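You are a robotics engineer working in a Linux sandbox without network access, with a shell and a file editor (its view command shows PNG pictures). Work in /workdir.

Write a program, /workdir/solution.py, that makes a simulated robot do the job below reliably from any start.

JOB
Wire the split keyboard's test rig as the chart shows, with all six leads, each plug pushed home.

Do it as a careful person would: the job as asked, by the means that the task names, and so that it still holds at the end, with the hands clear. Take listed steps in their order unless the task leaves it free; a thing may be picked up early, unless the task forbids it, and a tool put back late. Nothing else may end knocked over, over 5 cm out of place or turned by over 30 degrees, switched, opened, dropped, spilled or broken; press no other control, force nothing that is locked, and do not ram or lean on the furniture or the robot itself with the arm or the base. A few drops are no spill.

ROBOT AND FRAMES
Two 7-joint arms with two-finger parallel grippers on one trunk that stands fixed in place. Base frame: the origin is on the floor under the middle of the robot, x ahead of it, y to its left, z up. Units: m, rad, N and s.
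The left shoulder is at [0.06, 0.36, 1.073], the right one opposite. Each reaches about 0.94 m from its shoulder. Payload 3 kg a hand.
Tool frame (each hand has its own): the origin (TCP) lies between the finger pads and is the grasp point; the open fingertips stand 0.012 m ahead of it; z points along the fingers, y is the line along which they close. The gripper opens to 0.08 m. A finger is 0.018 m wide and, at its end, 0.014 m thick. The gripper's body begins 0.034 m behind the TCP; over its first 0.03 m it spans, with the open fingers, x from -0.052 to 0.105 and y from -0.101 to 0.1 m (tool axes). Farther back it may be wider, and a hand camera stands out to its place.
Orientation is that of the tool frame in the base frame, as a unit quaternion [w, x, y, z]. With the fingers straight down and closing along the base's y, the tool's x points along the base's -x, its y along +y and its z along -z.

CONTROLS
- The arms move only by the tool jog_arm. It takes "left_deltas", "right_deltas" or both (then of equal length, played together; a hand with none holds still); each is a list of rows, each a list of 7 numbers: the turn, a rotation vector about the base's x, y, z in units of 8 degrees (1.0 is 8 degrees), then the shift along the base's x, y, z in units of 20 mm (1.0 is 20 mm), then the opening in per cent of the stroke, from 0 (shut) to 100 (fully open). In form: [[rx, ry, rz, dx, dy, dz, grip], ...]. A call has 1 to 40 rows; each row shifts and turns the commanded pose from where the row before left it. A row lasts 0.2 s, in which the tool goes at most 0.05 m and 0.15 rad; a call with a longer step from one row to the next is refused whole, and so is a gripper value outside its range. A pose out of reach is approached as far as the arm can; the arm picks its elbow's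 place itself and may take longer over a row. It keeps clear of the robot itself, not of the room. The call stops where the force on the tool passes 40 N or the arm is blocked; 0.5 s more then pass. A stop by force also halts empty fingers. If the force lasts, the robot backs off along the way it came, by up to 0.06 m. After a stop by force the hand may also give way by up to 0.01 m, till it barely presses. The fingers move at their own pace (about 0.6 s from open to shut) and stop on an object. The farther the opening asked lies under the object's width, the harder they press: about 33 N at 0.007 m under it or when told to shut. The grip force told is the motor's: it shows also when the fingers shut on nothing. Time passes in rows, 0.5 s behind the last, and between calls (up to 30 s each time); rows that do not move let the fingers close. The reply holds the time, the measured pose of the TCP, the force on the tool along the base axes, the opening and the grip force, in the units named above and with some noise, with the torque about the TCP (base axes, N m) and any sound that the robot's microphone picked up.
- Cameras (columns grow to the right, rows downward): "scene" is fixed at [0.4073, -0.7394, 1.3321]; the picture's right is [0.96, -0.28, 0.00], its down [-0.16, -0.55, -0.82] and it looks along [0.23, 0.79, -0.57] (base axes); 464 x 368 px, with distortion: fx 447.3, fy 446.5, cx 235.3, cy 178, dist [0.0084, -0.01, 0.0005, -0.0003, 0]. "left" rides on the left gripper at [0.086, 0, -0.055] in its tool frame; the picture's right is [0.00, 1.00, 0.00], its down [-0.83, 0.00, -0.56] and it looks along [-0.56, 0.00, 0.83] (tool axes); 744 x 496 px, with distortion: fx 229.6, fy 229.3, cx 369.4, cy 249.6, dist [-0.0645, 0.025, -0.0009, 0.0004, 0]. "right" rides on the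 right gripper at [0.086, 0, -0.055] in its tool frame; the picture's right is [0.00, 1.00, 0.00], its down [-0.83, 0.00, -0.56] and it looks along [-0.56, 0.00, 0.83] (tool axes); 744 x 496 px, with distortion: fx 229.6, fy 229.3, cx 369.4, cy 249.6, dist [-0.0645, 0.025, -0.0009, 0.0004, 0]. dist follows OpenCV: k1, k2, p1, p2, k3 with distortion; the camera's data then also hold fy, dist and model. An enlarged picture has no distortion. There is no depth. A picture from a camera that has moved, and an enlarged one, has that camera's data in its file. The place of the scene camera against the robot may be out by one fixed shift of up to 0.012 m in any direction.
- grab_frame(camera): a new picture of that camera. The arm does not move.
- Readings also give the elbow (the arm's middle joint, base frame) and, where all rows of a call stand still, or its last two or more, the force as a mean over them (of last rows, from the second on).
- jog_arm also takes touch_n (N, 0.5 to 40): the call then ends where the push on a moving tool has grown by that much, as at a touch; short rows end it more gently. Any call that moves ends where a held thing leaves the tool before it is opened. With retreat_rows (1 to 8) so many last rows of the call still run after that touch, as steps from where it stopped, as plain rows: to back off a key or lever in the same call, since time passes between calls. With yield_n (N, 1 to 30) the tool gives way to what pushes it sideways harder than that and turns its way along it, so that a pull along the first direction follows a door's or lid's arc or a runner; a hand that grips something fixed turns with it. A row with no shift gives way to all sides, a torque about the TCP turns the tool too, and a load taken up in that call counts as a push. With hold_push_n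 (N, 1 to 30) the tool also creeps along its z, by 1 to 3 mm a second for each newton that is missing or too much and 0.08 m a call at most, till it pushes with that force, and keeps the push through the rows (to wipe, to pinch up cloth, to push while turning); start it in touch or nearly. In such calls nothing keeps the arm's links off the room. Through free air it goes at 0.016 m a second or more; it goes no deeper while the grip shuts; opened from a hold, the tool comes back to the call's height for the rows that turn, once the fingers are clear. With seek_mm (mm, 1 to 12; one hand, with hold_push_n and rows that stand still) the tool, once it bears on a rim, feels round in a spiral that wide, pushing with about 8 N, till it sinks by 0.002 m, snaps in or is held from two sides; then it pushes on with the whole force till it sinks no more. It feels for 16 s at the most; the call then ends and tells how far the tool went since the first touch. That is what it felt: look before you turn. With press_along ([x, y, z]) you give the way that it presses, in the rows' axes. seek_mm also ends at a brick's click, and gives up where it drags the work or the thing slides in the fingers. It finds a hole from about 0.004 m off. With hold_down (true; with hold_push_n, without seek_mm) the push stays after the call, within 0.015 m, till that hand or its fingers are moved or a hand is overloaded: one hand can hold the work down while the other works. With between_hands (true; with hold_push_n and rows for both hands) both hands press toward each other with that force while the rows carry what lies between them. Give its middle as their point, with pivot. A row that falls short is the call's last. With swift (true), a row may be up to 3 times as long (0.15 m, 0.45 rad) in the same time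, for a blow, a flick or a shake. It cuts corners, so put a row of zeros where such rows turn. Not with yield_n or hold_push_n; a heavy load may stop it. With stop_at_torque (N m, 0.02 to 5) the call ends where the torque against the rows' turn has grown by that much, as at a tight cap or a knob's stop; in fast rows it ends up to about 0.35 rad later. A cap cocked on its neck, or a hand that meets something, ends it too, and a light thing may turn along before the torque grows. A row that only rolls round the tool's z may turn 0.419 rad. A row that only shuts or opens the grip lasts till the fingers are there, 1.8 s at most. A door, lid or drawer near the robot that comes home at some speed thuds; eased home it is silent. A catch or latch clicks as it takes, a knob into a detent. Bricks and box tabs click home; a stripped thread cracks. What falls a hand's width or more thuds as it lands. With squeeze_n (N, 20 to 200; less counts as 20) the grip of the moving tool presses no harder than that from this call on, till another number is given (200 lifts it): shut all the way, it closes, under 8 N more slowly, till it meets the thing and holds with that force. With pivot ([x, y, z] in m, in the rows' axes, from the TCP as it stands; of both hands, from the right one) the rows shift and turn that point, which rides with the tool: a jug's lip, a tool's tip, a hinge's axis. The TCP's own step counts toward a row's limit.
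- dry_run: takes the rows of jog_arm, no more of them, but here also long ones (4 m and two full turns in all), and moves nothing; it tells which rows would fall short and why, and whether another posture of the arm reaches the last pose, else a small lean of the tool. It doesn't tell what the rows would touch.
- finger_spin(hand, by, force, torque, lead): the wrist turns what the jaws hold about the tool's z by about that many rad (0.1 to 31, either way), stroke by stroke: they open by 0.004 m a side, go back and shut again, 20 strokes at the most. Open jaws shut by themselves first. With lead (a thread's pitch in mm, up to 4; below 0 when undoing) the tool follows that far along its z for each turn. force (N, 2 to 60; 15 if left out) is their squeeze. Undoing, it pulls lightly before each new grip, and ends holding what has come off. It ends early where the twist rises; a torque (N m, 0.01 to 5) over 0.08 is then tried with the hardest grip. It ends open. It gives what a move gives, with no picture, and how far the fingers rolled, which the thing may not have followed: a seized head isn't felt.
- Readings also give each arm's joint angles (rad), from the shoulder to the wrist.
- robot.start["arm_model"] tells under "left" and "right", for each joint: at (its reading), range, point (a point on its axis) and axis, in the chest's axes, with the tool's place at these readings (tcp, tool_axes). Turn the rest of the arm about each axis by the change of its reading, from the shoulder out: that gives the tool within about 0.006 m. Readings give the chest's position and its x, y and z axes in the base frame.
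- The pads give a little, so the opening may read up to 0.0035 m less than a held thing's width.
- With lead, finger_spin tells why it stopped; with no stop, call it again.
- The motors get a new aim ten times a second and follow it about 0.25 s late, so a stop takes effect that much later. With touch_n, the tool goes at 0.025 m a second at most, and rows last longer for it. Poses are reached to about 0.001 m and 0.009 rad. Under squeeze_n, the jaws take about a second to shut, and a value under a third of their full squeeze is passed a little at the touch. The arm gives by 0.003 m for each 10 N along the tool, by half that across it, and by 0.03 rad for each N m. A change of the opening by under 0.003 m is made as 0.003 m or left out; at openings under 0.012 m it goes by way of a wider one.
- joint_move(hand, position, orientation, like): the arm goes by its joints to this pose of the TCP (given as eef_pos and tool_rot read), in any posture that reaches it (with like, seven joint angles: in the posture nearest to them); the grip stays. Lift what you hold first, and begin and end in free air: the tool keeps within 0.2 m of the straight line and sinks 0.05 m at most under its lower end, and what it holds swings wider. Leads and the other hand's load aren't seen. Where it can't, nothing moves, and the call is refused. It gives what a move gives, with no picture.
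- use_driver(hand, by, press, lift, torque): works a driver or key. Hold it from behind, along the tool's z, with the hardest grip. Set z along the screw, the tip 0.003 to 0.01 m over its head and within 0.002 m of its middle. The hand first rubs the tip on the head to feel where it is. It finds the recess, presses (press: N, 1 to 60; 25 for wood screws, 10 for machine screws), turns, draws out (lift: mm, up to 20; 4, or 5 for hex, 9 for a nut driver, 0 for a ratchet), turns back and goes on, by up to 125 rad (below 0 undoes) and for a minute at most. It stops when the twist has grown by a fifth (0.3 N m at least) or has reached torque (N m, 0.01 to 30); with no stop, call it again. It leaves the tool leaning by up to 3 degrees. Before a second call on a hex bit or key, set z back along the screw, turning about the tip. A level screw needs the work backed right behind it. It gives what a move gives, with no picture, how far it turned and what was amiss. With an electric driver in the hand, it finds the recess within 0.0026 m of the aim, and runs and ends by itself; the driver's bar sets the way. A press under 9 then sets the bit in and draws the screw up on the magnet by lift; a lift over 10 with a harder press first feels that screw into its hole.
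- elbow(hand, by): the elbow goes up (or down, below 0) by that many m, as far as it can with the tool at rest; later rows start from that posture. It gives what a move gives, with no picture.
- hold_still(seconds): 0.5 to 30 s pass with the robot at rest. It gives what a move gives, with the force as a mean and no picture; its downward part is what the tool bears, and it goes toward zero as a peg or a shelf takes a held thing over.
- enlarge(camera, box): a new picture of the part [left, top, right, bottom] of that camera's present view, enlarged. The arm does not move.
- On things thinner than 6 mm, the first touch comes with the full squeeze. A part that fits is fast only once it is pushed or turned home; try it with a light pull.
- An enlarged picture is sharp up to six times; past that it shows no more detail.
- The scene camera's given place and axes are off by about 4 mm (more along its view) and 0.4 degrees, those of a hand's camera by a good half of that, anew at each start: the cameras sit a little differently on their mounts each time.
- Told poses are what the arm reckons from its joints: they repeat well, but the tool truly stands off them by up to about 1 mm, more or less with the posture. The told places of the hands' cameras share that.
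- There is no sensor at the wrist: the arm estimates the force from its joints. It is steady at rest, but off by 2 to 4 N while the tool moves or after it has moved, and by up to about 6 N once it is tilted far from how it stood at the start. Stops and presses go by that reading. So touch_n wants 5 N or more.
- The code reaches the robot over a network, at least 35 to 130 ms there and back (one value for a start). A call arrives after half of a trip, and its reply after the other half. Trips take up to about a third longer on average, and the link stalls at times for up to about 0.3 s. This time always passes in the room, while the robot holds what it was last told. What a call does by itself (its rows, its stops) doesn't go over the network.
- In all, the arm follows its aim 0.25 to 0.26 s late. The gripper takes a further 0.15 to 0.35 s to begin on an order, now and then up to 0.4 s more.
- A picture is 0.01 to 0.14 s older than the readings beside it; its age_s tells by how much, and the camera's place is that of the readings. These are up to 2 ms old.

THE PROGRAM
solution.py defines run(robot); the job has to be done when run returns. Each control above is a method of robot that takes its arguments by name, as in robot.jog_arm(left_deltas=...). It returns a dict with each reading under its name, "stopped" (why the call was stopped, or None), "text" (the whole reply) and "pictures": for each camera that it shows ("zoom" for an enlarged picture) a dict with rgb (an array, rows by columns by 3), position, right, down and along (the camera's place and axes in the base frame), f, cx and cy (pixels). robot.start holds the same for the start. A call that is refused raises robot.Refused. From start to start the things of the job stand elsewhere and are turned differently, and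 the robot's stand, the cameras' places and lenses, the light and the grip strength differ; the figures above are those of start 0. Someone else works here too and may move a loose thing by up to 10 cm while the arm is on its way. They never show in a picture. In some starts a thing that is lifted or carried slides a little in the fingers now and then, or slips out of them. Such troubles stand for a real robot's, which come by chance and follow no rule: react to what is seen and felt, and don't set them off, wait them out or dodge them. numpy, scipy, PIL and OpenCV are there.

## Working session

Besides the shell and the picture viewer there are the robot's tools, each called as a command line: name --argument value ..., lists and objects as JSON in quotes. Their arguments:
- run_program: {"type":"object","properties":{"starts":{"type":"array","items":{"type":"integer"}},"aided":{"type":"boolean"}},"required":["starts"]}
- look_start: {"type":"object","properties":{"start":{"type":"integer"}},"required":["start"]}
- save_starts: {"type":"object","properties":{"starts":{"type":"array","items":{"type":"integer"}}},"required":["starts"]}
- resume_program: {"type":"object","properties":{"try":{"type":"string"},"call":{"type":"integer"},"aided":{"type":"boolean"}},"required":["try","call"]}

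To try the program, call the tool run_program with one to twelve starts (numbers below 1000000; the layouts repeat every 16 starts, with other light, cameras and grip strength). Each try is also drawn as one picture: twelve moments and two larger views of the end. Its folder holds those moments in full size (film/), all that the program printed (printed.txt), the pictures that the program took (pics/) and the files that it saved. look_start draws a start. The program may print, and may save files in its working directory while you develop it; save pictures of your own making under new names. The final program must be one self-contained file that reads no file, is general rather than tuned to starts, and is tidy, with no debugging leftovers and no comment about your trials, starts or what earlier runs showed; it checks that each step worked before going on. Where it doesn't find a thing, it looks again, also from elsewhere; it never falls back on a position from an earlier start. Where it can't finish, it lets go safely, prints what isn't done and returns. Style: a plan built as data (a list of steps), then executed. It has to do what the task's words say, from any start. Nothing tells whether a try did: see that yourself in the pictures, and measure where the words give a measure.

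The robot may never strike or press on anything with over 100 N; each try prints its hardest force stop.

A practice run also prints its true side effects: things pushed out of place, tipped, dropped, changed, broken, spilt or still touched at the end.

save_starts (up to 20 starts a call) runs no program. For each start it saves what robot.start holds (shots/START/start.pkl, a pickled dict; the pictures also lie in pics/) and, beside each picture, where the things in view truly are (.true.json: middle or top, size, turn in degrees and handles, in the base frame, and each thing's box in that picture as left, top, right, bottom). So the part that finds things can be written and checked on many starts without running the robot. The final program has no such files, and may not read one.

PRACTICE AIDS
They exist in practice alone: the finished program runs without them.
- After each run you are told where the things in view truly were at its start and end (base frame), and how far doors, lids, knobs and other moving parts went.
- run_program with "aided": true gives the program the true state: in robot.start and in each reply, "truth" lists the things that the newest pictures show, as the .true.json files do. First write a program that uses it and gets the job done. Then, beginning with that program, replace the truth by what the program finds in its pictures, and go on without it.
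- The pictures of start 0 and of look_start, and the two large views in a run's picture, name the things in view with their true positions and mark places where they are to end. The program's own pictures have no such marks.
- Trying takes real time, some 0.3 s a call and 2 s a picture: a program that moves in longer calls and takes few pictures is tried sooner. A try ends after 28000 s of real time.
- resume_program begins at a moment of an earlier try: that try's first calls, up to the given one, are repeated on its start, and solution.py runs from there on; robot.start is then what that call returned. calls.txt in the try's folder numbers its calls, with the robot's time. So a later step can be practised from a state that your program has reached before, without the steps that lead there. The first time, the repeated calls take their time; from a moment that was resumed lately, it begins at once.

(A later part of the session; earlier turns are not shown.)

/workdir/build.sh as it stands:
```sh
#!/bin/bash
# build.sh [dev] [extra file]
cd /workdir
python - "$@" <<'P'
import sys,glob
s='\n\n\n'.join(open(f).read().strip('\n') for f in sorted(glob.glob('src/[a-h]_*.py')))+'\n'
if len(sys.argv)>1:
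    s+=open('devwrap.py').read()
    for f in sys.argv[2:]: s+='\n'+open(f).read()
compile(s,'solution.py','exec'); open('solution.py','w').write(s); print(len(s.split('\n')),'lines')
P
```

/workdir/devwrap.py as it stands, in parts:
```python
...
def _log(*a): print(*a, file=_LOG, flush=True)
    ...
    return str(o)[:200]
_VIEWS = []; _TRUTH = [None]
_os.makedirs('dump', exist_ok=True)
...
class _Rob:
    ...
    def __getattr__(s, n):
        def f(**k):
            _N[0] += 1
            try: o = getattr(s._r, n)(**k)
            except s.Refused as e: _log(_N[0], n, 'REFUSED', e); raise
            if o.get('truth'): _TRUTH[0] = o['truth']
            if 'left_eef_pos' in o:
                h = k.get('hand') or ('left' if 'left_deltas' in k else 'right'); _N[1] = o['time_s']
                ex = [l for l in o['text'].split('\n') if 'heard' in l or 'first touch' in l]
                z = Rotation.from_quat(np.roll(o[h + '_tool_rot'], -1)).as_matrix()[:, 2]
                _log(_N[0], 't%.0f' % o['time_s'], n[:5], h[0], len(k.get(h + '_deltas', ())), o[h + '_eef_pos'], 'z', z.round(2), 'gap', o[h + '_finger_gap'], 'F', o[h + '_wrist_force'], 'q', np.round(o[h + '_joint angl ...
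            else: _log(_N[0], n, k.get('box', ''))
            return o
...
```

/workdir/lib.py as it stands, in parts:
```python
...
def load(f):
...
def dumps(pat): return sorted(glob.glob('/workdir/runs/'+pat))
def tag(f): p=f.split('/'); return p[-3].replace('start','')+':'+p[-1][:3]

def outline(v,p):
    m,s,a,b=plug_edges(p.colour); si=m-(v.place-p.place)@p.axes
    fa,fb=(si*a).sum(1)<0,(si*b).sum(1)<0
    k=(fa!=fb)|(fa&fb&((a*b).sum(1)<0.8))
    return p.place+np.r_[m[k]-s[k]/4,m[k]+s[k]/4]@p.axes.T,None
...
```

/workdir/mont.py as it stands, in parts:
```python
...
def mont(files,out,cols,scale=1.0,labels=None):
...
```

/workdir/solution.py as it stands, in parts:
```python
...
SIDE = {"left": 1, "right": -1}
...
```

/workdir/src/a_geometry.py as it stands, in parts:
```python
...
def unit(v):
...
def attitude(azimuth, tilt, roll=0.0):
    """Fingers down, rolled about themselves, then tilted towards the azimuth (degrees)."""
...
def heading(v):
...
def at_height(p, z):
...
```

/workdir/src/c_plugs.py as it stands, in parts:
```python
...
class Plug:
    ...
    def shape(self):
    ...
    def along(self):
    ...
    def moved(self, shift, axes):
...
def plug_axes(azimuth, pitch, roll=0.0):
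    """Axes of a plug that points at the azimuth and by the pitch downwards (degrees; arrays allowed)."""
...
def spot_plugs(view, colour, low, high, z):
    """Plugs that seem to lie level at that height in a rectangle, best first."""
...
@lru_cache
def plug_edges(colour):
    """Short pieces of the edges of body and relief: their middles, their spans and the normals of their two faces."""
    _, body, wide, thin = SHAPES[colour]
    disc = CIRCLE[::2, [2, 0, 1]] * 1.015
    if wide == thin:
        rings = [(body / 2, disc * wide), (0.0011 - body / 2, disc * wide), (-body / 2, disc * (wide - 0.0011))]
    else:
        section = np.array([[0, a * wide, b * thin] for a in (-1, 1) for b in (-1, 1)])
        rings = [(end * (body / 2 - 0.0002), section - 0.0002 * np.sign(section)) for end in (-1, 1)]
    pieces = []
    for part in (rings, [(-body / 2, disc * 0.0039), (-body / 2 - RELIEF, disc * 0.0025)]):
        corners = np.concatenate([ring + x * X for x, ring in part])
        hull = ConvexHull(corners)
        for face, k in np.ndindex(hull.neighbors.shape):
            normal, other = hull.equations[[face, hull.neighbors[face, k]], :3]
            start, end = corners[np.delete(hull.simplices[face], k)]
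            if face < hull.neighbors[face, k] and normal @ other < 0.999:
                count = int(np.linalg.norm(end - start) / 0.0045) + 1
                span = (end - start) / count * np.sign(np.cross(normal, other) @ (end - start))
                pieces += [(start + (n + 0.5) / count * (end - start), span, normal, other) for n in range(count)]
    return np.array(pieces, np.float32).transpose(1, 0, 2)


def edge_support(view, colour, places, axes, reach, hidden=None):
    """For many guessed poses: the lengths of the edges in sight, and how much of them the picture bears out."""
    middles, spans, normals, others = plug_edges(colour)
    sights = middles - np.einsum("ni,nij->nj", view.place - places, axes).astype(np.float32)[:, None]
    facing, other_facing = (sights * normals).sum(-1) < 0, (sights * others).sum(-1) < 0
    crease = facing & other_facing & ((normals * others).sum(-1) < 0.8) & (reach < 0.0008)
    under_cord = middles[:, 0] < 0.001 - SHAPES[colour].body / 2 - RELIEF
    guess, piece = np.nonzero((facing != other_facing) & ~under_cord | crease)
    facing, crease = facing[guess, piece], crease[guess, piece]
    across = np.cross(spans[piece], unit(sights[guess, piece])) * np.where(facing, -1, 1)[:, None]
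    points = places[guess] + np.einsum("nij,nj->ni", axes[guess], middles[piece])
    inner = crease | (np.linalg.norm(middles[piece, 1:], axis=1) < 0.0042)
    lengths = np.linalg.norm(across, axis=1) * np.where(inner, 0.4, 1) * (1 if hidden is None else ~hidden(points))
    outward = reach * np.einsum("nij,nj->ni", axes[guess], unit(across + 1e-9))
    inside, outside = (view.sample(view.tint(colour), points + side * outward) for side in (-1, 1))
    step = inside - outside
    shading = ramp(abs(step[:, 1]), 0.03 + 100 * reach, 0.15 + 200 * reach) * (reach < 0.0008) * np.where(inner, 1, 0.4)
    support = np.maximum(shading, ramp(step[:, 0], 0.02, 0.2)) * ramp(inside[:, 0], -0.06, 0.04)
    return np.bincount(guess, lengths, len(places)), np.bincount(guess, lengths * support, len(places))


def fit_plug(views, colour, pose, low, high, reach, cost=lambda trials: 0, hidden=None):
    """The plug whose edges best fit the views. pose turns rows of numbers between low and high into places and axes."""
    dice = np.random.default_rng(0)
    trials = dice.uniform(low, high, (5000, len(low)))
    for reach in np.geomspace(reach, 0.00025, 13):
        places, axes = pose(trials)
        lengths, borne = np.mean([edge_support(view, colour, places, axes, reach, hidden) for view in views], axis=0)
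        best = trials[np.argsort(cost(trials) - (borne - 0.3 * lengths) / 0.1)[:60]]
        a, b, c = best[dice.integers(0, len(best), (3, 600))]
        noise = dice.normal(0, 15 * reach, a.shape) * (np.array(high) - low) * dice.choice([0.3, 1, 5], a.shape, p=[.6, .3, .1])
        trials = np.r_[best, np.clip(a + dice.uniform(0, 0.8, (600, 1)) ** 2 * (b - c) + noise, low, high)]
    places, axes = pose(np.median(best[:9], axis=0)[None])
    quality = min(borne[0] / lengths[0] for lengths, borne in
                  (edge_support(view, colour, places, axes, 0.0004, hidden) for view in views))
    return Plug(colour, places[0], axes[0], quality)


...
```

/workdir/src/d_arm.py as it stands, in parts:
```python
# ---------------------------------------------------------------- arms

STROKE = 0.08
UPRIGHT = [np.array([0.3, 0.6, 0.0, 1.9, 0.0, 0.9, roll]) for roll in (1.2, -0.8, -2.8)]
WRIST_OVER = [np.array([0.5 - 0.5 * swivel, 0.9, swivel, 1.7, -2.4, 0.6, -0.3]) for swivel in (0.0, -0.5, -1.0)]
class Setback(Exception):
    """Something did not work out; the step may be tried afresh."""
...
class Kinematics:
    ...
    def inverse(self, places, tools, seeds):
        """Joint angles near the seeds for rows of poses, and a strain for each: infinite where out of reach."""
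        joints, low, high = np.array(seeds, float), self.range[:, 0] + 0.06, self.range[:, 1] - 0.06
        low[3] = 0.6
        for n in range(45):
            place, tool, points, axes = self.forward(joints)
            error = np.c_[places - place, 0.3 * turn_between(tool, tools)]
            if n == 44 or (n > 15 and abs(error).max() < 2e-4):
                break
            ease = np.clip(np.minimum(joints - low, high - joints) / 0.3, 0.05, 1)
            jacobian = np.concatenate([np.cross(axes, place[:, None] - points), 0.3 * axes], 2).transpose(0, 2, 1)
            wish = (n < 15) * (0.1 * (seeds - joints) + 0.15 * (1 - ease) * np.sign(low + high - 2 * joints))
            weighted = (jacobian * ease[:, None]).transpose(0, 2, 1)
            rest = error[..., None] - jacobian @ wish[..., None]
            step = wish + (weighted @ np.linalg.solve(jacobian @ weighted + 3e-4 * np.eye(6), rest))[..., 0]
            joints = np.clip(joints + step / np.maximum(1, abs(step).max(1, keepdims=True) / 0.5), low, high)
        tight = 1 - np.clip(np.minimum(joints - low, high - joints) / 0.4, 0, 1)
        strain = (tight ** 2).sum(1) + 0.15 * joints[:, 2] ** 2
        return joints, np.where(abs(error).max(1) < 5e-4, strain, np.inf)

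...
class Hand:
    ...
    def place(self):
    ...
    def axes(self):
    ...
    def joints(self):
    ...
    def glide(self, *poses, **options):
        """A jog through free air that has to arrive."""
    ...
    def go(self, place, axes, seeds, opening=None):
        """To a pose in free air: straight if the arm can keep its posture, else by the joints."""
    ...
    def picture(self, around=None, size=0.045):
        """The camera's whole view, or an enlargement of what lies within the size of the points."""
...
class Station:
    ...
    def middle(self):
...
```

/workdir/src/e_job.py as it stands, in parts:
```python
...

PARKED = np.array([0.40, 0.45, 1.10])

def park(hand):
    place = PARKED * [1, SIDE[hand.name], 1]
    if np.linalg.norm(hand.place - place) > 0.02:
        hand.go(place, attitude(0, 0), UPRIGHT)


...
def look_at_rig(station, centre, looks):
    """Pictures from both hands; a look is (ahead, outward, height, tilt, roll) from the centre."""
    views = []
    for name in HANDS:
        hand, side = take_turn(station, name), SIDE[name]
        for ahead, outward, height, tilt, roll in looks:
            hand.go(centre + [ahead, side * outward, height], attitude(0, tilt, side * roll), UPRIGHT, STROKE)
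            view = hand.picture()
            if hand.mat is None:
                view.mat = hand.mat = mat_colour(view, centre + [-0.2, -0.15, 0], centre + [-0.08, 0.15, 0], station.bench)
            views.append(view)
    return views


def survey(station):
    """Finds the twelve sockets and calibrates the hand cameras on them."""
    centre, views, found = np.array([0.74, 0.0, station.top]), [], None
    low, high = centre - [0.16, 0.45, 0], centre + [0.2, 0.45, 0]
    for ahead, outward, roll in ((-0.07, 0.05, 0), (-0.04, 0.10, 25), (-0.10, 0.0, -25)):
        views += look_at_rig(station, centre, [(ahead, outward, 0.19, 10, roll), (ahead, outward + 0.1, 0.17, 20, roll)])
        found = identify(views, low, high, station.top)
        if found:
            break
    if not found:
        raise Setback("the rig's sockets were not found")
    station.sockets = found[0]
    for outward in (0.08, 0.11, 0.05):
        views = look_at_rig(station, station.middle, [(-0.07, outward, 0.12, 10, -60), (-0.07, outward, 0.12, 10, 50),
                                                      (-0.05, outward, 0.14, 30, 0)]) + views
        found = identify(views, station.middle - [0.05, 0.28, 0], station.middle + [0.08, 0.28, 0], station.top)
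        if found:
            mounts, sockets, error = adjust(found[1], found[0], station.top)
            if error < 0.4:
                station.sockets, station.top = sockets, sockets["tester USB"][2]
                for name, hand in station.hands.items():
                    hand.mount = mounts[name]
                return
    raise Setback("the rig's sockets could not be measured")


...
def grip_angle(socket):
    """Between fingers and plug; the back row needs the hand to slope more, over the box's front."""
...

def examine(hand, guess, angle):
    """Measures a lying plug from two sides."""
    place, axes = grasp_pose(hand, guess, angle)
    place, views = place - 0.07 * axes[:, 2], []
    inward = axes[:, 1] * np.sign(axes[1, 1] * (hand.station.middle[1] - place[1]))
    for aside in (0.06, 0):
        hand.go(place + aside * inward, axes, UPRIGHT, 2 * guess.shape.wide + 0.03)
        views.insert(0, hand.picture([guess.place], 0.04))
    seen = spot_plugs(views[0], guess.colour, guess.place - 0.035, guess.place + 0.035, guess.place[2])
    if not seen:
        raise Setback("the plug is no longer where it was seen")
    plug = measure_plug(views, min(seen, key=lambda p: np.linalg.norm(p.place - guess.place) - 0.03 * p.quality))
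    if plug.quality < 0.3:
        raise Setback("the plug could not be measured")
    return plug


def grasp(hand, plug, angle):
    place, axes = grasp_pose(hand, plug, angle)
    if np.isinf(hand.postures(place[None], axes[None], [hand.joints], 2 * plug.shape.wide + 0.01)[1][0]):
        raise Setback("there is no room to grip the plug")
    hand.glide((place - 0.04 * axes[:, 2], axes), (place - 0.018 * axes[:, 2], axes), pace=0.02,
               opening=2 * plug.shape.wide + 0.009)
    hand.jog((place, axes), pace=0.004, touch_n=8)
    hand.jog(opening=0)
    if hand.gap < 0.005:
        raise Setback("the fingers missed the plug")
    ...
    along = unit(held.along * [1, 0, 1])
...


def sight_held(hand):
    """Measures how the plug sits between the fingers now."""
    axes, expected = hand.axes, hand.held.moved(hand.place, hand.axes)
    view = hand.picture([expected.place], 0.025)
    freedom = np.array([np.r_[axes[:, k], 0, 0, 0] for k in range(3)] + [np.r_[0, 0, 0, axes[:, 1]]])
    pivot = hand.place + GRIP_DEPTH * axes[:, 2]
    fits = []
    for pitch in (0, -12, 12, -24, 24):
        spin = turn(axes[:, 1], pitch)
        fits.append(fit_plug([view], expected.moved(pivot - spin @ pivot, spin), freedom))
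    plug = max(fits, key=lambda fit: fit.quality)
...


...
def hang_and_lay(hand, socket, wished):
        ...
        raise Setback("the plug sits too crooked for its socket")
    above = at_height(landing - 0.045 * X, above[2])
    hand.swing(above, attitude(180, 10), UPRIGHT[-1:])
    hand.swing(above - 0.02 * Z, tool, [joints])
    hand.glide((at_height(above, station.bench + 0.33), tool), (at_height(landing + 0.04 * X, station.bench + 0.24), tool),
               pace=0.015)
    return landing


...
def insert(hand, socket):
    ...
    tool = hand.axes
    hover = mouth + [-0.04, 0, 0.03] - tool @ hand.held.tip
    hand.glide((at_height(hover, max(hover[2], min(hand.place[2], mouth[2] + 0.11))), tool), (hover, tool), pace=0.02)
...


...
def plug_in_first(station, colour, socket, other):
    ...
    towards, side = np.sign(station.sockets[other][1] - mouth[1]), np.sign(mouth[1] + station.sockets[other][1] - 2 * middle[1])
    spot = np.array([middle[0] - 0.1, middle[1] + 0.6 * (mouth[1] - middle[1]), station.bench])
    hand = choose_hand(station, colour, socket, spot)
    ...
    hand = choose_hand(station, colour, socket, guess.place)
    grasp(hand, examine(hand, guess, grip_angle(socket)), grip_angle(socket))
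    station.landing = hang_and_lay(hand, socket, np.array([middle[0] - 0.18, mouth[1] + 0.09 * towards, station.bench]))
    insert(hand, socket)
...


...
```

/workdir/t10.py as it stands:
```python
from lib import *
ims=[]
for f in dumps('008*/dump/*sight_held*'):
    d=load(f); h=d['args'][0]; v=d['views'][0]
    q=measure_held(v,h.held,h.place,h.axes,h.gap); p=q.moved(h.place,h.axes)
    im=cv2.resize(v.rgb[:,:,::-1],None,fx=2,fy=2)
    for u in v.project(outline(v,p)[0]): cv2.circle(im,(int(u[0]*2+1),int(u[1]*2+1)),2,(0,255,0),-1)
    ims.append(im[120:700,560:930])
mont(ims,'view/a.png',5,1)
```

```bash
cd /workdir; cat > t11.py <<'E'
from lib import *
import lib
for f in dumps('008*/dump/*sight_held*'):
    d=load(f); h=d['args'][0]; view=d['views'][0]; held=h.held; place,axes,gap=h.place,h.axes,h.gap
    eye, half = (view.place - place) @ axes, held.shape.body / 2
    rear = held.place - half * held.along
    ways = np.array([unit(rear - eye), Y, unit(np.cross(rear - eye, Y))])
    def pose(trials):
        turned = Rotation.from_euler("YZ", trials[:, 3:], degrees=True).as_matrix() @ held.axes
        return place + (rear + trials[:, :3] @ ways + half * turned[:, :, 0]) @ axes.T, axes @ turned
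    def hidden(points):
        points = (points - place) @ axes
        entry = eye + (points - eye) * ((eye[0] - 0.009) / (eye[0] - points[:, :1]))
        return (points[:, 0] < 0.009) & (abs(np.c_[entry[:, 1], points[:, 1]]).max(1) > gap / 2 - 0.0005)
    print(tag(f))
    for dep in np.arange(-0.02,0.01,0.003):
        G=np.stack(np.meshgrid([dep],np.arange(-.0006,.0019,.0003),np.arange(-.007,.005,.0003),np.arange(-30,20,1.5),[0],indexing='ij'),-1).reshape(-1,5)
        L,B=edge_support(view,'red',*pose(G),0.0003,hidden); sc=(B-0.3*L)*10; k=sc.argmax()
        print('   ',G[k,:3]*1000,G[k,3],'score %.3f L %.3f q %.2f'%(sc[k],L[k],B[k]/L[k]))
E
python t11.py
```

```text
008_16:041
    [-20.   -0.3   0.5] 7.5 score 0.172 L 0.073 q 0.54
    [-17.   -0.6   0.8] 7.5 score 0.195 L 0.071 q 0.58
    [-14.   -0.3   0.8] 6.0 score 0.225 L 0.069 q 0.62
    [-11.   -0.3   0.2] 4.5 score 0.225 L 0.068 q 0.63
    [-8.  -0.3 -1. ] 0.0 score 0.261 L 0.067 q 0.69
    [-5.  -0.3 -0.7] 0.0 score 0.273 L 0.064 q 0.73
    [-2.  -0.3 -1. ] -1.5 score 0.261 L 0.064 q 0.70
    [ 1.  -0.3 -1. ] -3.0 score 0.194 L 0.061 q 0.62
    [ 4.  -0.3 -0.4] -1.5 score 0.149 L 0.051 q 0.59
    [ 7.  -0.6 -0.4] -3.0 score 0.148 L 0.051 q 0.59
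008_17:042
    [-20.    1.2   0.2] 4.5 score 0.134 L 0.074 q 0.48
    [-17.    1.2  -0.1] 3.0 score 0.158 L 0.072 q 0.52
    [-14.    1.2  -0.4] 1.5 score 0.187 L 0.073 q 0.56
    [-11.    0.3   0.8] 4.5 score 0.192 L 0.068 q 0.58
    [-8.   0.9 -0.4] 0.0 score 0.201 L 0.067 q 0.60
    [-5.   0.3 -0.4] 0.0 score 0.251 L 0.064 q 0.69
    [-2.   0.3 -0.1] 0.0 score 0.242 L 0.061 q 0.69
    [ 1.   0.3 -0.1] -1.5 score 0.168 L 0.052 q 0.62
    [4.  0.3 0.2] -1.5 score 0.166 L 0.051 q 0.63
    [7.  0.3 0.5] -1.5 score 0.143 L 0.051 q 0.58
008_17:065
    [-20.   -0.3   2.9] 6.0 score 0.270 L 0.070 q 0.69
    [-17.   0.   2.] 3.0 score 0.159 L 0.072 q 0.52
    [-14.    0.6   2.6] 9.0 score 0.142 L 0.071 q 0.50
    [-11.    0.6   2.9] 9.0 score 0.117 L 0.071 q 0.46
    [-8.   0.9  3.2] 9.0 score 0.130 L 0.068 q 0.49
    [-5.   0.9  2.9] 7.5 score 0.120 L 0.065 q 0.48
    [-2.   0.   0.8] -4.5 score 0.084 L 0.061 q 0.44
    [ 1.  -0.3  3.8] 1.5 score 0.078 L 0.053 q 0.45
    [ 4.  -0.3  0.2] -7.5 score 0.081 L 0.051 q 0.46
    [ 7.  -0.3  0.2] -9.0 score 0.075 L 0.051 q 0.45
008_19:041
    [-20.    1.5   2.3] 9.0 score 0.105 L 0.070 q 0.45
    [-17.    0.9  -2.2] 16.5 score 0.127 L 0.068 q 0.49
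    [-14.    0.9  -0.7] 1.5 score 0.140 L 0.070 q 0.50
    [-11.    1.2  -0.7] 0.0 score 0.170 L 0.073 q 0.53
    [-8.   1.2 -0.4] 0.0 score 0.173 L 0.073 q 0.54
    [-5.   1.5 -0.1] -1.5 score 0.256 L 0.072 q 0.66
    [-2.   1.5 -0.1] -1.5 score 0.253 L 0.070 q 0.66
    [ 1.   1.5 -0.1] -3.0 score 0.202 L 0.064 q 0.61
    [4.  1.5 0.2] -3.0 score 0.197 L 0.057 q 0.64
    [7.  1.5 0.2] -4.5 score 0.193 L 0.060 q 0.62
008_20:042
    [-20.    1.8  -1. ] 1.5 score 0.143 L 0.074 q 0.49
    [-17.    1.2  -0.7] 1.5 score 0.163 L 0.072 q 0.52
    [-14.    1.2  -1. ] 0.0 score 0.177 L 0.073 q 0.54
    [-11.    1.2  -0.4] 0.0 score 0.198 L 0.072 q 0.57
    [-8.   0.9 -0.4] 0.0 score 0.207 L 0.067 q 0.61
    [-5.   0.6 -0.1] 0.0 score 0.232 L 0.064 q 0.66
    [-2.   0.6 -0.1] -1.5 score 0.223 L 0.061 q 0.66
    [1.  0.6 0.2] -1.5 score 0.162 L 0.051 q 0.62
    [4.  0.9 0.2] -3.0 score 0.134 L 0.051 q 0.56
    [7.  0.6 0.5] -3.0 score 0.119 L 0.051 q 0.53
```

```bash
cd /workdir; python - <<'E'
p='src/c_plugs.py'; s=open(p).read()
s=s.replace('''def plug_edges(colour):
    """Short pieces of the edges of body and relief: their middles, their spans and the normals of their two faces."""''','''def plug_edges(colour, flanks):
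    """Short pieces of the edges of body and relief: their middles, their spans and the normals of their two faces."""''')
s=s.replace("            if face < hull.neighbors[face, k] and normal @ other < 0.999:","            if face < hull.neighbors[face, k] and normal @ other < 0.999 and (flanks or abs(end - start)[0] < 0.02):")
s=s.replace("def edge_support(view, colour, places, axes, reach, hidden=None):","def edge_support(view, colour, flanks, places, axes, reach):")
s=s.replace("plug_edges(colour)\n","plug_edges(colour, flanks)\n")
s=s.replace(" * (1 if hidden is None else ~hidden(points))","")
a=s.index('def fit_plug(')
s=s[:a]+'''def fit_plug(views, colour, flanks, pose, low, high, reach, cost):
    """The plug whose edges best fit the views. pose turns rows of numbers between low and high into places and axes."""
    dice = np.random.default_rng(0)
    trials = dice.uniform(low, high, (12000, len(low))) * dice.choice([1, 1, 0.3], (12000, 1))
    for reach in np.geomspace(reach, 0.00025, 12):
        places, axes = pose(trials)
        lengths, borne = np.mean([edge_support(view, colour, flanks, places, axes, reach) for view in views], axis=0)
        best = trials[np.argsort(abs(trials) @ cost - (borne - 0.3 * lengths))[:60]]
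        a, b, c = best[dice.integers(0, len(best), (3, 800))]
        noise = dice.normal(0, 20 * reach, a.shape) * np.subtract(high, low) * dice.choice([0.3, 0.3, 1, 1, 8], a.shape)
        trials = np.r_[best, np.clip(a + dice.uniform(0, 0.8, (800, 1)) ** 2 * (b - c) + noise, low, high)]
    places, axes = pose(np.median(best[:9], axis=0)[None])
    quality = min(borne[0] / lengths[0] for lengths, borne in
                  (edge_support(view, colour, flanks, places, axes, 0.0004) for view in views))
    return Plug(colour, places[0], axes[0], quality)


def measure_lying(views, guess):
    """The plug's full pose from two or more views; the guess has to be about right as seen from the first."""
    sight = unit(guess.place - views[0].place)
    ways = np.array([guess.along, np.cross(Z, guess.along), sight / sight[2]])

    def pose(trials):
        return guess.place + trials[:, :3] @ ways, plug_axes(heading(guess.along) + trials[:, 3], *trials[:, 4:].T)

    roll = 0 if guess.is_round else 100
    return fit_plug(views, guess.colour, True, pose, [-0.01, -0.003, -0.003, -25, -25, -roll],
                    [0.01, 0.003, 0.04, 25, 75, roll], 0.003, np.zeros(6))


def measure_held(view, held, place, axes):
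    """The plug's pose in the tool frame, from a picture of the fingers and the pose it last had."""
    half = held.shape.body / 2
    rear = held.place - half * held.along
    sight = unit(rear - (view.place - place) @ axes)
    ways = np.array([sight, Y, unit(np.cross(sight, Y))])

    def pose(trials):
        turned = Rotation.from_euler("YZ", trials[:, 3:], degrees=True).as_matrix() @ held.axes
        return place + (rear + trials[:, :3] @ ways + half * turned[:, :, 0]) @ axes.T, axes @ turned

    span = np.array([0.02, 0.002, 0.009, 35, 2])
    plug = fit_plug([view], held.colour, False, pose, -span, span, 0.0007, np.array([4, 0, 2, 4, 1]) / 1000 / span)
    return plug.moved(-axes.T @ place, axes.T)
'''
open(p,'w').write(s)
E
sed -i 's/,h.gap)/)/' t9.py t10.py; sed -i 's/plug_edges(p.colour)/plug_edges(p.colour,True)/' lib.py
python t9.py '008*/dump/*examine*' '008*/dump/*sight_held*'; python t10.py
```

```text
008_16:030 red (0.6755 0.0474 0.7452) az 1 pitch -0.1 roll 0 q 0.83 [ 0.5  0.4 -0.8] 1.4s
008_17:031 red (0.7250 0.2333 0.7469) az -4 pitch -0.4 roll 0 q 0.82 [-1.   0.3  0.8] 1.2s
008_17:055 red (0.6480 0.2886 0.7459) az -159 pitch 1.9 roll 0 q 0.10 [-4.1 -1.1 -2.1] 1.3s
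008_19:030 red (0.6634 0.0037 0.7471) az 12 pitch -0.4 roll 0 q 0.78 [-1.6  0.5  1.1] 1.3s
008_20:031 red (0.6150 0.1587 0.7456) az 21 pitch 0.1 roll 0 q 0.79 [ 0.1  0.4 -0.4] 1.4s
008_20:059 red (0.6236 0.2779 0.7485) az 94 pitch -20.0 roll 0 q 0.69 [ 1.7 -1.1 -1.9] 1.2s
008_16:041 red was [-1.6  0.  10.2] ang 72.1 q0.00 now [ 1.1 -0.4  8.7] ang 72.7 q0.67 [-0.2  0.2  2.4] 0.6s
008_17:042 red was [-2.6  0.   8.9] ang 72.2 q0.00 now [-2.7  0.3  8.8] ang 73.2 q0.69 [-1.1 -0.5  0.8] 0.5s
008_17:065 red was [-1.8 -0.  15.2] ang 65.8 q0.00 now [11.9 -0.3  1.1] ang 59.8 q0.72 [-0.2  0.6 -0. ] 0.6s
008_19:041 red was [-2.3 -0.   8.6] ang 71.9 q0.00 now [-0.8  1.6  6.7] ang 73.9 q0.69 [-4.3 -1.   0.2] 0.6s
008_20:042 red was [-2.9  0.  10.3] ang 72.1 q0.00 now [-2.6  0.8  9.7] ang 74.1 q0.71 [0.7 0.2 0.6] 0.7s
```

```bash
cd /workdir; python - <<'E'
p='src/e_job.py'; s=open(p).read()
def rep(a,b,cnt=1):
    global s
    assert s.count(a)>=1,a
    s=s.replace(a,b)
def between(a,b,new):
    global s
    i=s.index(a); j=s.index(b,i); s=s[:i]+new+s[j:]
rep("PARKED = np.array([0.40, 0.45, 1.10])","PARKED = np.array([0.37, 0.50, 0.97])")
rep("hand.go(place, attitude(0, 0), UPRIGHT)","hand.go(place, attitude(-45 * SIDE[hand.name], 20), UPRIGHT, STROKE)")
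rep("attitude(0, tilt, side * roll), UPRIGHT, STROKE)","attitude(0, tilt, side * roll),\n                    WRIST_OVER if roll == 180 else UPRIGHT, STROKE)")
rep("""[(-0.07, outward, 0.12, 10, -60), (-0.07, outward, 0.12, 10, 50),
                                                      (-0.05, outward, 0.14, 30, 0)])""","""[(-0.07, outward, 0.12, 10, -50), (-0.07, outward, 0.12, 10, 60),
                                                      (-0.07, 0.02, 0.08, 70, 180)])""")
between("def examine(","def grasp(",'''def examine(hand, guess):
    """Measures a lying plug from two sides, with the camera as nearly over it as there is room for."""
    station, axes, views = hand.station, attitude(heading(guess.along), 8), []
    ahead = min(0.06, (station.middle[0] - 0.06 - guess.place[0]) / max(guess.along[0], 0.01))
    over = at_height(guess.place + ahead * guess.along, station.bench + 0.095)
    inward = axes[:, 1] * np.sign(axes[:, 1] @ (station.middle - 0.2 * X - over))
    for aside in (0.07, -0.005):
        hand.go(over + aside * inward, axes, UPRIGHT, STROKE)
        views.insert(0, hand.picture([guess.place], 0.04))
    seen = spot_plugs(views[0], guess.colour, guess.place - 0.035, guess.place + 0.035, guess.place[2])
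    if not seen:
        raise Setback("the plug is no longer where it was seen")
    plug = measure_lying(views, min(seen, key=lambda p: np.linalg.norm(p.place - guess.place) - 0.03 * p.quality))
    if plug.quality < 0.4:
        raise Setback("the plug could not be measured")
    return plug


''')
rep("examine(hand, guess, grip_angle(socket))","examine(hand, guess)")
rep("""    hand.glide((place - 0.04 * axes[:, 2], axes), (place - 0.018 * axes[:, 2], axes), pace=0.02,
               opening=2 * plug.shape.wide + 0.009)
""","""    hand.glide((place + 0.06 * Z, axes), (place + 0.018 * Z, axes), pace=0.02, opening=2 * plug.shape.wide + 0.01)
""")
between("def sight_held(","# ------",'''def sight_held(hand):
    """Measures how the plug sits between the fingers now."""
    view = hand.picture([hand.place + hand.axes @ hand.held.place], 0.025)
    plug = measure_held(view, hand.held, hand.place, hand.axes)
    if plug.quality < 0.3:
        raise Setback("the plug was not made out between the fingers")
    hand.held = plug


''')
rep("""    above = at_height(landing - 0.045 * X, above[2])
""","""    away = unit((station.sockets[socket] - landing) * [1, 1, 0])
    above = at_height(landing - 0.045 * X - 0.02 * away, above[2])
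""")
rep("""(at_height(landing + 0.04 * X, station.bench + 0.24), tool),
               pace=0.015)""","""(at_height(above + 0.05 * away, station.bench + 0.27), tool),
               (at_height(above + 0.13 * away, station.bench + 0.15), tool), pace=0.015)""")
rep("np.array([middle[0] - 0.18, mouth[1] + 0.09 * towards, station.bench])","np.array([middle[0] - 0.16, mouth[1] + 0.14 * towards, station.bench])")
rep("middle[1] + 0.6 * (mouth[1] - middle[1]), station.bench])","(mouth[1] + station.sockets[other][1]) / 2, station.bench])")
between("CHART = ","Step = ",'''CHART = (("red", "tester POWER L", "left POWER"),
         ("red", "tester POWER R", "right POWER"),
         ("white", "tester USB", "left USB"),
         ("yellow", "tester SCAN L", "left SCAN"),
         ("yellow", "tester SCAN R", "right SCAN"),
         ("blue", "left LINK", "right LINK"))

''')
rep("hover = mouth + [-0.04, 0, 0.03]","hover = mouth + [-0.035, 0, 0.025]")
open(p,'w').write(s)
p='src/d_arm.py'; s=open(p).read()
rep("+ 0.15 * joints[:, 2] ** 2","+ 0.15 * joints[:, 2] ** 2 + 0.5 * np.maximum(joints[:, 2], 0) ** 2")
open(p,'w').write(s)
p='devwrap.py'; s=open(p).read()
rep("            else: _log(_N[0], n, k.get('box', ''))","""                if _OBS[0] and _N[0] > 22 and n != 'hold_still':
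                    other = 'left' if h == 'right' else 'right'
                    if abs(o[other + '_eef_pos'][1]) > 0.47:
                        pic = s._r.enlarge(camera=other, box=[190, 70, 560, 320])['pictures']['zoom']
                        _os.makedirs('obs', exist_ok=True); cv2.imwrite('obs/%03d.jpg' % _N[0], pic['rgb'][:, :, ::-1])
            else: _log(_N[0], n, k.get('box', ''))""")
rep("_VIEWS = [];","_OBS = [False]; _VIEWS = [];")
open(p,'w').write(s)
E
echo "_OBS[0]=True" > obs.py; ./build.sh dev obs.py
```

```text
1123 lines
```

run_program --starts '[16,17,19,20]' --aided true

```text
start 16: the program ran to its end; ended at 167 s after 113 calls; force stops 0; side effects: rig power lead b is still touched; rig power lead is still touched; picture: runs/009_start16/film.png
truly, at the start (base frame, m): yellow scan lead middle [0.548, 0.215, 0.743]; yellow plug middle [0.659, 0.203, 0.745], turned -116.0 degrees; yellow plug middle [0.64, 0.165, 0.745], turned -116.0 degrees; red power lead middle [0.57, 0.063, 0.744]; red plug middle [0.675, 0.088, 0.746], turned -87.0 degrees; red plug middle [0.674, 0.047, 0.746], turned -89.0 degrees; blue link lead middle [0.543, 0.015, 0.743]; blue plug middle [0.652, 0.008, 0.745], turned -105.0 degrees; blue plug middle [0.641, -0.033, 0.745], turned -105.0 degrees; white usb lead middle [0.527, -0.102, 0.742]; white plug middle [0.633, -0.096, 0.744], turned -98.0 degrees; white plug middle [0.627, -0.138, 0.744], turned -98.0 degrees; red power lead middle [0.561, -0.196, 0.743]; red plug middle [0.665, -0.174, 0.746], turned -89.0 degrees; red plug middle [0.666, -0.216, 0.746], turned -89.0 degrees; yellow scan lead middle [0.476, -0.297, 0.742]
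truly, at the end (base frame, m): yellow scan lead middle [0.548, 0.215, 0.743]; yellow plug middle [0.659, 0.203, 0.745], turned -116.0 degrees; yellow plug middle [0.64, 0.165, 0.745], turned -116.0 degrees; red power lead middle [0.717, 0.035, 0.79]; red plug middle [0.616, 0.094, 0.746], turned -76.0 degrees; red plug middle [0.783, -0.037, 0.821], turned 77.0 degrees; blue link lead middle [0.55, 0.061, 0.743]; blue plug middle [0.654, 0.045, 0.746], turned -125.0 degrees; blue plug middle [0.632, -0.023, 0.746], turned -123.0 degrees; white usb lead middle [0.527, -0.102, 0.742]; white plug middle [0.633, -0.096, 0.744], turned -98.0 degrees; white plug middle [0.627, -0.138, 0.744], turned -98.0 degrees; red power lead middle [0.561, -0.196, 0.743]; red plug middle [0.665, -0.174, 0.746], turned -89.0 degrees; red plug middle [0.666, -0.216, 0.746], turned -89.0 degrees; yellow scan lead middle [0.476, -0.297, 0.742]
plug a red lead into tester POWER L: the plug did not go home
plug a red lead into tester POWER L: the plug did not go home
Not done: plug a red lead into tester POWER L

start 17: the program ran to its end; ended at 213 s after 178 calls; force stops 0; side effects: none; picture: runs/009_start17/film.png
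truly, at the start (base frame, m): yellow scan lead middle [0.616, 0.353, 0.743]; yellow plug middle [0.718, 0.391, 0.745], turned -81.0 degrees; yellow plug middle [0.724, 0.349, 0.745], turned -81.0 degrees; red power lead middle [0.62, 0.246, 0.744]; red plug middle [0.725, 0.272, 0.746], turned -83.0 degrees; red plug middle [0.725, 0.233, 0.746], turned -93.0 degrees; blue link lead middle [0.614, 0.191, 0.744]; blue plug middle [0.717, 0.157, 0.745], turned -116.0 degrees; blue plug middle [0.697, 0.122, 0.745], turned -124.0 degrees; white usb lead middle [0.567, 0.025, 0.742]; white plug middle [0.663, 0.071, 0.744], turned -75.0 degrees; white plug middle [0.674, 0.031, 0.744], turned -75.0 degrees; red power lead middle [0.571, -0.04, 0.743]; red plug middle [0.677, -0.025, 0.746], turned -94.0 degrees; red plug middle [0.674, -0.067, 0.746], turned -94.0 degrees; yellow scan lead middle [0.618, -0.124, 0.743]
truly, at the end (base frame, m): yellow scan lead middle [0.616, 0.353, 0.743]; yellow plug middle [0.718, 0.391, 0.745], turned -81.0 degrees; yellow plug middle [0.724, 0.349, 0.745], turned -81.0 degrees; red power lead middle [0.858, 0.216, 0.813]; red plug middle [0.833, 0.114, 0.793], turned 96.0 degrees; red plug middle [0.791, 0.312, 0.793], turned -14.0 degrees; blue link lead middle [0.637, 0.227, 0.744]; blue plug middle [0.719, 0.177, 0.746], turned 65.0 degrees; blue plug middle [0.707, 0.139, 0.746], turned 38.0 degrees; white usb lead middle [0.567, 0.025, 0.742]; white plug middle [0.663, 0.071, 0.744], turned -75.0 degrees; white plug middle [0.674, 0.031, 0.744], turned -75.0 degrees; red power lead middle [0.813, 0.021, 0.773]; red plug middle [0.662, -0.025, 0.746], turned 113.0 degrees; red plug middle [0.833, 0.066, 0.793], turned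 102.0 degrees; yellow scan lead middle [0.618, -0.124, 0.743]
plug its other end into right POWER: there is no room to grip the plug
plug its other end into right POWER: there is no room to grip the plug
Not done: plug its other end into right POWER

start 19: the program ran to its end; ended at 333 s after 269 calls; force stops 2, the hardest at 40 N; side effects: rig usb lead b is still touched; picture: runs/009_start19/film.png
truly, at the start (base frame, m): yellow scan lead middle [0.626, 0.179, 0.743]; yellow plug middle [0.737, 0.18, 0.745], turned -109.0 degrees; yellow plug middle [0.723, 0.14, 0.745], turned -109.0 degrees; red power lead middle [0.56, -0.008, 0.744]; red plug middle [0.656, 0.043, 0.746], turned -73.0 degrees; red plug middle [0.664, 0.003, 0.746], turned -78.0 degrees; blue link lead middle [0.584, -0.053, 0.743]; blue plug middle [0.691, -0.043, 0.745], turned -86.0 degrees; blue plug middle [0.689, -0.081, 0.745], turned -95.0 degrees; white usb lead middle [0.614, -0.13, 0.742]; white plug middle [0.721, -0.128, 0.744], turned -100.0 degrees; white plug middle [0.713, -0.169, 0.744], turned -100.0 degrees; red power lead middle [0.604, -0.275, 0.743]; red plug middle [0.691, -0.212, 0.746], turned -65.0 degrees; red plug middle [0.708, -0.25, 0.746], turned -65.0 degrees; yellow scan lead middle [0.594, -0.347, 0.743]
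truly, at the end (base frame, m): yellow scan lead middle [0.626, 0.179, 0.743]; yellow plug middle [0.737, 0.18, 0.745], turned -109.0 degrees; yellow plug middle [0.723, 0.14, 0.745], turned -109.0 degrees; red power lead middle [0.822, 0.008, 0.82]; red plug middle [0.833, -0.086, 0.794], turned 103.0 degrees; red plug middle [0.791, 0.112, 0.793], turned -99.0 degrees; blue link lead middle [0.584, -0.051, 0.743]; blue plug middle [0.691, -0.042, 0.746], turned -87.0 degrees; blue plug middle [0.689, -0.077, 0.746], turned -102.0 degrees; white usb lead middle [0.61, 0.007, 1.009]; white plug middle [0.614, -0.035, 0.838], turned 119.0 degrees; white plug middle [0.569, 0.044, 1.147], turned -90.0 degrees; red power lead middle [0.817, -0.23, 0.826]; red plug middle [0.792, -0.328, 0.793], turned -89.0 degrees; red plug middle [0.833, -0.134, 0.793], turned 95.0 degrees; yellow scan lead middle [0.594, -0.347, 0.743]
plug its other end into right POWER: there is no room to grip the plug
plug a white lead into tester USB: the plug did not go home
plug a white lead into tester USB: joint_move was refused: it found no way there; nothing moved
Not done: plug a white lead into tester USB

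start 20: the program ran to its end; ended at 176 s after 127 calls; force stops 0; side effects: none; picture: runs/009_start20/film.png
truly, at the start (base frame, m): yellow scan lead middle [0.531, 0.312, 0.743]; yellow plug middle [0.638, 0.289, 0.745], turned -113.0 degrees; yellow plug middle [0.621, 0.251, 0.745], turned -113.0 degrees; red power lead middle [0.509, 0.141, 0.743]; red plug middle [0.6, 0.198, 0.746], turned -70.0 degrees; red plug middle [0.614, 0.158, 0.746], turned -70.0 degrees; blue link lead middle [0.52, 0.063, 0.743]; blue plug middle [0.627, 0.104, 0.745], turned -72.0 degrees; blue plug middle [0.62, 0.068, 0.745], turned -73.0 degrees; white usb lead middle [0.511, 0.011, 0.743]; white plug middle [0.605, 0.018, 0.744], turned -105.0 degrees; white plug middle [0.621, -0.019, 0.744], turned -99.0 degrees; red power lead middle [0.529, -0.116, 0.743]; red plug middle [0.624, -0.067, 0.746], turned -74.0 degrees; red plug middle [0.635, -0.107, 0.746], turned -74.0 degrees; yellow scan lead middle [0.556, -0.177, 0.743]
truly, at the end (base frame, m): yellow scan lead middle [0.531, 0.311, 0.743]; yellow plug middle [0.638, 0.289, 0.745], turned -113.0 degrees; yellow plug middle [0.621, 0.249, 0.745], turned -111.0 degrees; red power lead middle [0.746, 0.183, 0.799]; red plug middle [0.783, 0.065, 0.794], turned 85.0 degrees; red plug middle [0.614, 0.268, 0.746], turned 102.0 degrees; blue link lead middle [0.52, 0.063, 0.743]; blue plug middle [0.627, 0.104, 0.745], turned -72.0 degrees; blue plug middle [0.62, 0.068, 0.745], turned -73.0 degrees; white usb lead middle [0.511, 0.011, 0.743]; white plug middle [0.605, 0.018, 0.744], turned -105.0 degrees; white plug middle [0.621, -0.019, 0.744], turned -99.0 degrees; red power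 lead middle [0.529, -0.116, 0.743]; red plug middle [0.624, -0.067, 0.746], turned -74.0 degrees; red plug middle [0.635, -0.107, 0.746], turned -74.0 degrees; yellow scan lead middle [0.556, -0.177, 0.743]
plug its other end into left POWER: the plug did not go home
plug its other end into left POWER: there is no room to grip the plug
Not done: plug its other end into left POWER
```

```bash
cd /workdir; cat > ob.py <<'E'
from mont import mont
import sys,glob,cv2
run,a,b=sys.argv[1],int(sys.argv[2]),int(sys.argv[3]); sc=float(sys.argv[4]) if len(sys.argv)>4 else 0.42
fs=[f for f in sorted(glob.glob(f'/workdir/runs/{run}/obs/*.jpg')) if a<=int(f[-7:-4])<=b]
mont([cv2.imread(f)[::-1,::-1] for f in fs],'view/a.png',int(2.5/sc+.5) if sc>.3 else 8,sc,[f[-7:-4] for f in fs])
E
python ob.py 009_start17 34 70; cat > lg.sh <<'E'
#!/bin/bash
# short log
grep -v "^[0-9]* \(grab\|enlarge\)\|recover\|clutter\|choose_hand" /workdir/runs/$1/log.txt | sed -e 's/ q \[[^]]*\]//' -e 's/ cpu [0-9.]*//' -e 's/  */ /g' -e 's/STOP stopped in row/STOP/' | awk -v a=$2 -v b=$3 '{n=($1=="=="||$1==">")?$2:$1; if(n+0>0)m=n+0; if(m>=a&&m<=b)print}' | cut -c1-${4:-200}
E
chmod +x lg.sh; for s in 16 19 20; do echo $s; ./lg.sh 009_start$s 0 999 230| grep "sight_\|examine\|STOP\|!!\|==\|free_spot" | cut -c1-210; done
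```

```text
16
== 24 plug_in_first [. red tester POWER L left POWER]
 > 31 examine [left <red [0.677 0.0856 0.7457] az0 p0.0 r0 q0.99>] -> <red [0.6757 0.0875 0.7452] az3 p-0.2 r0 q0.80>
 > 37 free_spot [. . red [0.581 0.1034 0.7397]] -> [0.573 0.1174 0.7427]
 > 42 sight_held [left held([-2.5746 0.6136 10.1949] ang 73.3 q0.78)] -> None
 > 43 sight_socket [left held([-2.5746 0.6136 10.1949] ang 73.3 q0.78) tester POWER L] -> [ 0.7823 -0.0375 0.7797]
45 t98 jog_a l 3 [0.7742, -0.0363, 0.7994] z [ 0.95 0. -0.3 ] gap 0.0109 F [-2.2, 2.3, -4.4] STOP 3 (left hand): it sank and bears again, or is held from two sides; the commanded pose is now the measured one th
 !! insert the plug did not go home
 !! plug_in_first the plug did not go home
50 t110 jog_a l 7 [0.6207, -0.0371, 0.7631] z [-0.26 -0. -0.97] gap 0.0109 F [0.1, 0.2, 0.6] STOP 7 (left hand): the force on the tool changed by as much as was asked; the commanded pose now lies on the row's l
== 53 plug_in_first [. red tester POWER L left POWER]
 > 59 examine [left <red [0.579 0.0976 0.7457] az140 p0.0 r0 q1.00>] -> <red [0.5778 0.0986 0.7467] az142 p8.6 r0 q0.79>
 > 65 free_spot [. . red [0.581 0.1034 0.7397]] -> [0.589 0.1194 0.7427]
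 > 70 sight_held [left held([-1.9033 0.5828 6.656 ] ang 70.2 q0.76)] -> None
 > 71 sight_socket [left held([-1.9033 0.5828 6.656 ] ang 70.2 q0.76) tester POWER L] -> [ 0.7822 -0.0375 0.7797]
73 t165 jog_a l 3 [0.7772, -0.0363, 0.8001] z [ 0.93 -0. -0.37] gap 0.0109 F [-1.9, 0.0, -2.5] STOP 3 (left hand): it sank and bears again, or is held from two sides; the commanded pose is now the measured one 
 !! insert the plug did not go home
 !! plug_in_first the plug did not go home
19
== 24 plug_in_first [. red tester POWER L left POWER]
 > 30 examine [right <red [0.6533 0.043 0.7443] az20 p0.0 r0 q1.00>] -> <red [0.6552 0.0441 0.7413] az16 p-0.2 r-0 q0.79>
32 t58 jog_a r 5 [0.6494, 0.0423, 0.7539] z [ 0.39 0.11 -0.91] gap 0.022 F [1.6, 1.0, 2.2] STOP 5 (right hand): the force on the tool passed its limit at 40 N (the readings are from after the stop); the command
 > 36 free_spot [. . red [0.6313 0.0539 0.7383]] -> [0.6293 0.0519 0.7413]
 > 41 sight_held [right held([1.5557 0.2707 8.7308] ang 66.5 q0.69)] -> None
 > 42 sight_socket [right held([1.5557 0.2707 8.7308] ang 66.5 q0.69) tester POWER L] -> [ 0.8324 -0.0859 0.7783]
44 t93 jog_a r 3 [0.8241, -0.0849, 0.7959] z [ 0.93 -0.02 -0.37] gap 0.011 F [2.5, 6.9, 2.6] STOP 3 (right hand): it sank and bears again, or is held from two sides; the commanded pose is now the measured one t
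== 47 plug_in_second [. red left POWER tester POWER L]
 > 53 examine [right <red [0.6193 0.0759 0.7443] az150 p0.0 r0 q1.00>] -> <red [0.6181 0.0749 0.7432] az150 p0.1 r0 q0.80>
 > 61 sight_held [right held([-2.023 0.265 9.9298] ang 73.3 q0.65)] -> None
 > 62 sight_socket [right held([-2.023 0.265 9.9298] ang 73.3 q0.65) left POWER] -> [0.7919 0.1122 0.7783]
64 t126 jog_a r 3 [0.782, 0.112, 0.795] z [ 0.96 -0. -0.27] gap 0.011 F [2.7, 5.5, 3.4] STOP 3 (right hand): it sank and bears again, or is held from two sides; the commanded pose is now the measured one the ri
== 67 plug_in_first [. red tester POWER R right POWER]
 > 73 examine [right <red [ 0.7093 -0.2501 0.7443] az20 p0.0 r0 q1.00>] -> <red [ 0.7082 -0.2499 0.7416] az25 p-1.7 r0 q0.77>
75 t145 jog_a r 5 [0.703, -0.2519, 0.7539] z [ 0.4 0.19 -0.9 ] gap 0.0218 F [1.0, 2.1, 1.5] STOP 5 (right hand): the force on the tool passed its limit at 40 N (the readings are from after the stop); the comman
 > 79 free_spot [. . red [ 0.6313 -0.2742 0.7383]] -> [ 0.6293 -0.2662 0.7413]
 > 84 sight_held [right held([1.5131 0.4044 9.8091] ang 65.3 q0.75)] -> None
 > 85 sight_socket [right held([1.5131 0.4044 9.8091] ang 65.3 q0.75) tester POWER R] -> [ 0.8326 -0.1341 0.7783]
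87 t176 jog_a r 3 [0.8229, -0.1339, 0.7954] z [ 0.92 -0.01 -0.39] gap 0.0106 F [3.2, 6.3, 3.2] STOP 3 (right hand): it sank and bears again, or is held from two sides; the commanded pose is now the measured one
== 90 plug_in_second [. red right POWER tester POWER R]
 > 97 examine [right <red [ 0.6553 -0.2981 0.7443] az-150 p0.0 r0 q1.00>] -> <red [ 0.6558 -0.2989 0.7416] az-155 p-1.6 r0 q0.79>
 !! grasp there is no room to grip the plug
 !! plug_in_second there is no room to grip the plug
== 100 plug_in_second [. red right POWER tester POWER R]
 > 106 examine [right <red [ 0.6553 -0.2981 0.7443] az-150 p0.0 r0 q0.99>] -> <red [ 0.6557 -0.2985 0.7421] az-155 p-0.7 r0 q0.78>
108 t206 jog_a r 5 [0.6612, -0.2959, 0.7531] z [-0.29 -0.14 -0.95] gap 0.0224 F [-0.2, 0.8, 0.5] STOP 5 (right hand): the force on the tool changed by as much as was asked; the commanded pose now lies on the ro
 > 114 sight_held [right held([-1.5526 0.3632 10.6281] ang 72.0 q0.63)] -> None
 > 115 sight_socket [right held([-1.5526 0.3632 10.6281] ang 72.0 q0.63) right POWER] -> [ 0.7908 -0.3278 0.7783]
117 t225 jog_a r 3 [0.7823, -0.3261, 0.7959] z [ 0.92 -0.28 -0.28] gap 0.0108 F [3.2, 6.7, 4.5] STOP 3 (right hand): it sank and bears again, or is held from two sides; the commanded pose is now the measured on
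== 120 plug_in_first [. white tester USB left USB]
 > 127 examine [right <white [ 0.7213 -0.1281 0.7428] az-10 p0.0 r0 q1.00>] -> <white [ 0.722 -0.128 0.7401] az-11 p0.1 r-7 q0.64>
 > 133 free_spot [. . white [0.6313 0.0299 0.7383]] -> [0.6313 0.0319 0.7413]
 > 138 sight_held [right held([ 2.3953 0.3187 16.4762] ang 51.5 q0.68)] -> None
 > 139 sight_socket [right held([ 2.3953 0.3187 16.4762] ang 51.5 q0.68) tester USB] -> [ 0.7913 -0.1101 0.7783]
 !! insert the plug did not go home
 !! plug_in_first the plug did not go home
== 149 plug_in_first [. white tester USB left USB]
 > 156 examine [left <white [0.6493 0.0279 0.7428] az110 p0.0 r0 q1.00>] -> <white [0.6484 0.0286 0.7453] az107 p2.0 r9 q0.53>
158 t324 jog_a l 5 [0.6507, 0.0237, 0.7563] z [-0.15 0.24 -0.96] gap 0.026 F [-0.3, -0.2, 0.0] STOP 5 (left hand): the force on the tool changed by as much as was asked; the commanded pose now lies on the row's
 > 162 free_spot [. . white [0.6313 0.0299 0.7383]] -> [0.6313 0.0299 0.7413]
 !! hang_and_lay joint_move was refused: it found no way there; nothing moved
 !! plug_in_first joint_move was refused: it found no way there; nothing moved
20
== 24 plug_in_first [. red tester POWER L left POWER]
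 > 33 examine [left <red [0.6026 0.1988 0.7449] az20 p0.0 r0 q1.00>] -> <red [0.6005 0.1978 0.745 ] az20 p1.3 r0 q0.80>
35 t67 jog_a l 5 [0.5952, 0.1943, 0.7544] z [ 0.36 0.13 -0.92] gap 0.0216 F [-0.1, 1.2, 0.5] STOP 5 (left hand): the force on the tool changed by as much as was asked; the commanded pose now lies on the row's l
 > 39 free_spot [. . red [0.5826 0.2037 0.7389]] -> [0.5806 0.1997 0.7419]
 > 44 sight_held [left held([-1.6731 0.4371 10.6088] ang 69.2 q0.74)] -> None
 > 45 sight_socket [left held([-1.6731 0.4371 10.6088] ang 69.2 q0.74) tester POWER L] -> [0.7841 0.0635 0.7789]
47 t100 jog_a l 3 [0.7743, 0.064, 0.7978] z [ 0.94 0. -0.34] gap 0.0105 F [-0.4, 0.1, 1.9] STOP 3 (left hand): it sank and bears again, or is held from two sides; the commanded pose is now the measured one the 
== 50 plug_in_second [. red left POWER tester POWER L]
 > 57 examine [left <red [0.6026 0.2157 0.7449] az140 p0.0 r0 q1.00>] -> <red [0.6028 0.2146 0.7469] az142 p8.2 r0 q0.79>
 > 65 sight_held [left held([-4.712 0.4064 10.0093] ang 75.3 q0.79)] -> None
 > 66 sight_socket [left held([-4.712 0.4064 10.0093] ang 75.3 q0.79) left POWER] -> [0.7448 0.2699 0.7789]
 !! insert the plug did not go home
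 !! plug_in_second the plug did not go home
73 t167 jog_a l 7 [0.623, 0.2594, 0.7647] z [-0.25 -0. -0.97] gap 0.0108 F [-0.4, 1.2, -0.4] STOP 6 (left hand): the force on the tool changed by as much as was asked; the commanded pose now lies on the row's l
== 76 plug_in_second [. red left POWER tester POWER L]
 > 82 examine [left <red [0.6146 0.2677 0.7449] az-170 p0.0 r0 q1.00>] -> <red [0.6156 0.2677 0.7449] az-167 p-1.3 r0 q0.80>
 !! grasp there is no room to grip the plug
 !! plug_in_second there is no room to grip the plug
```

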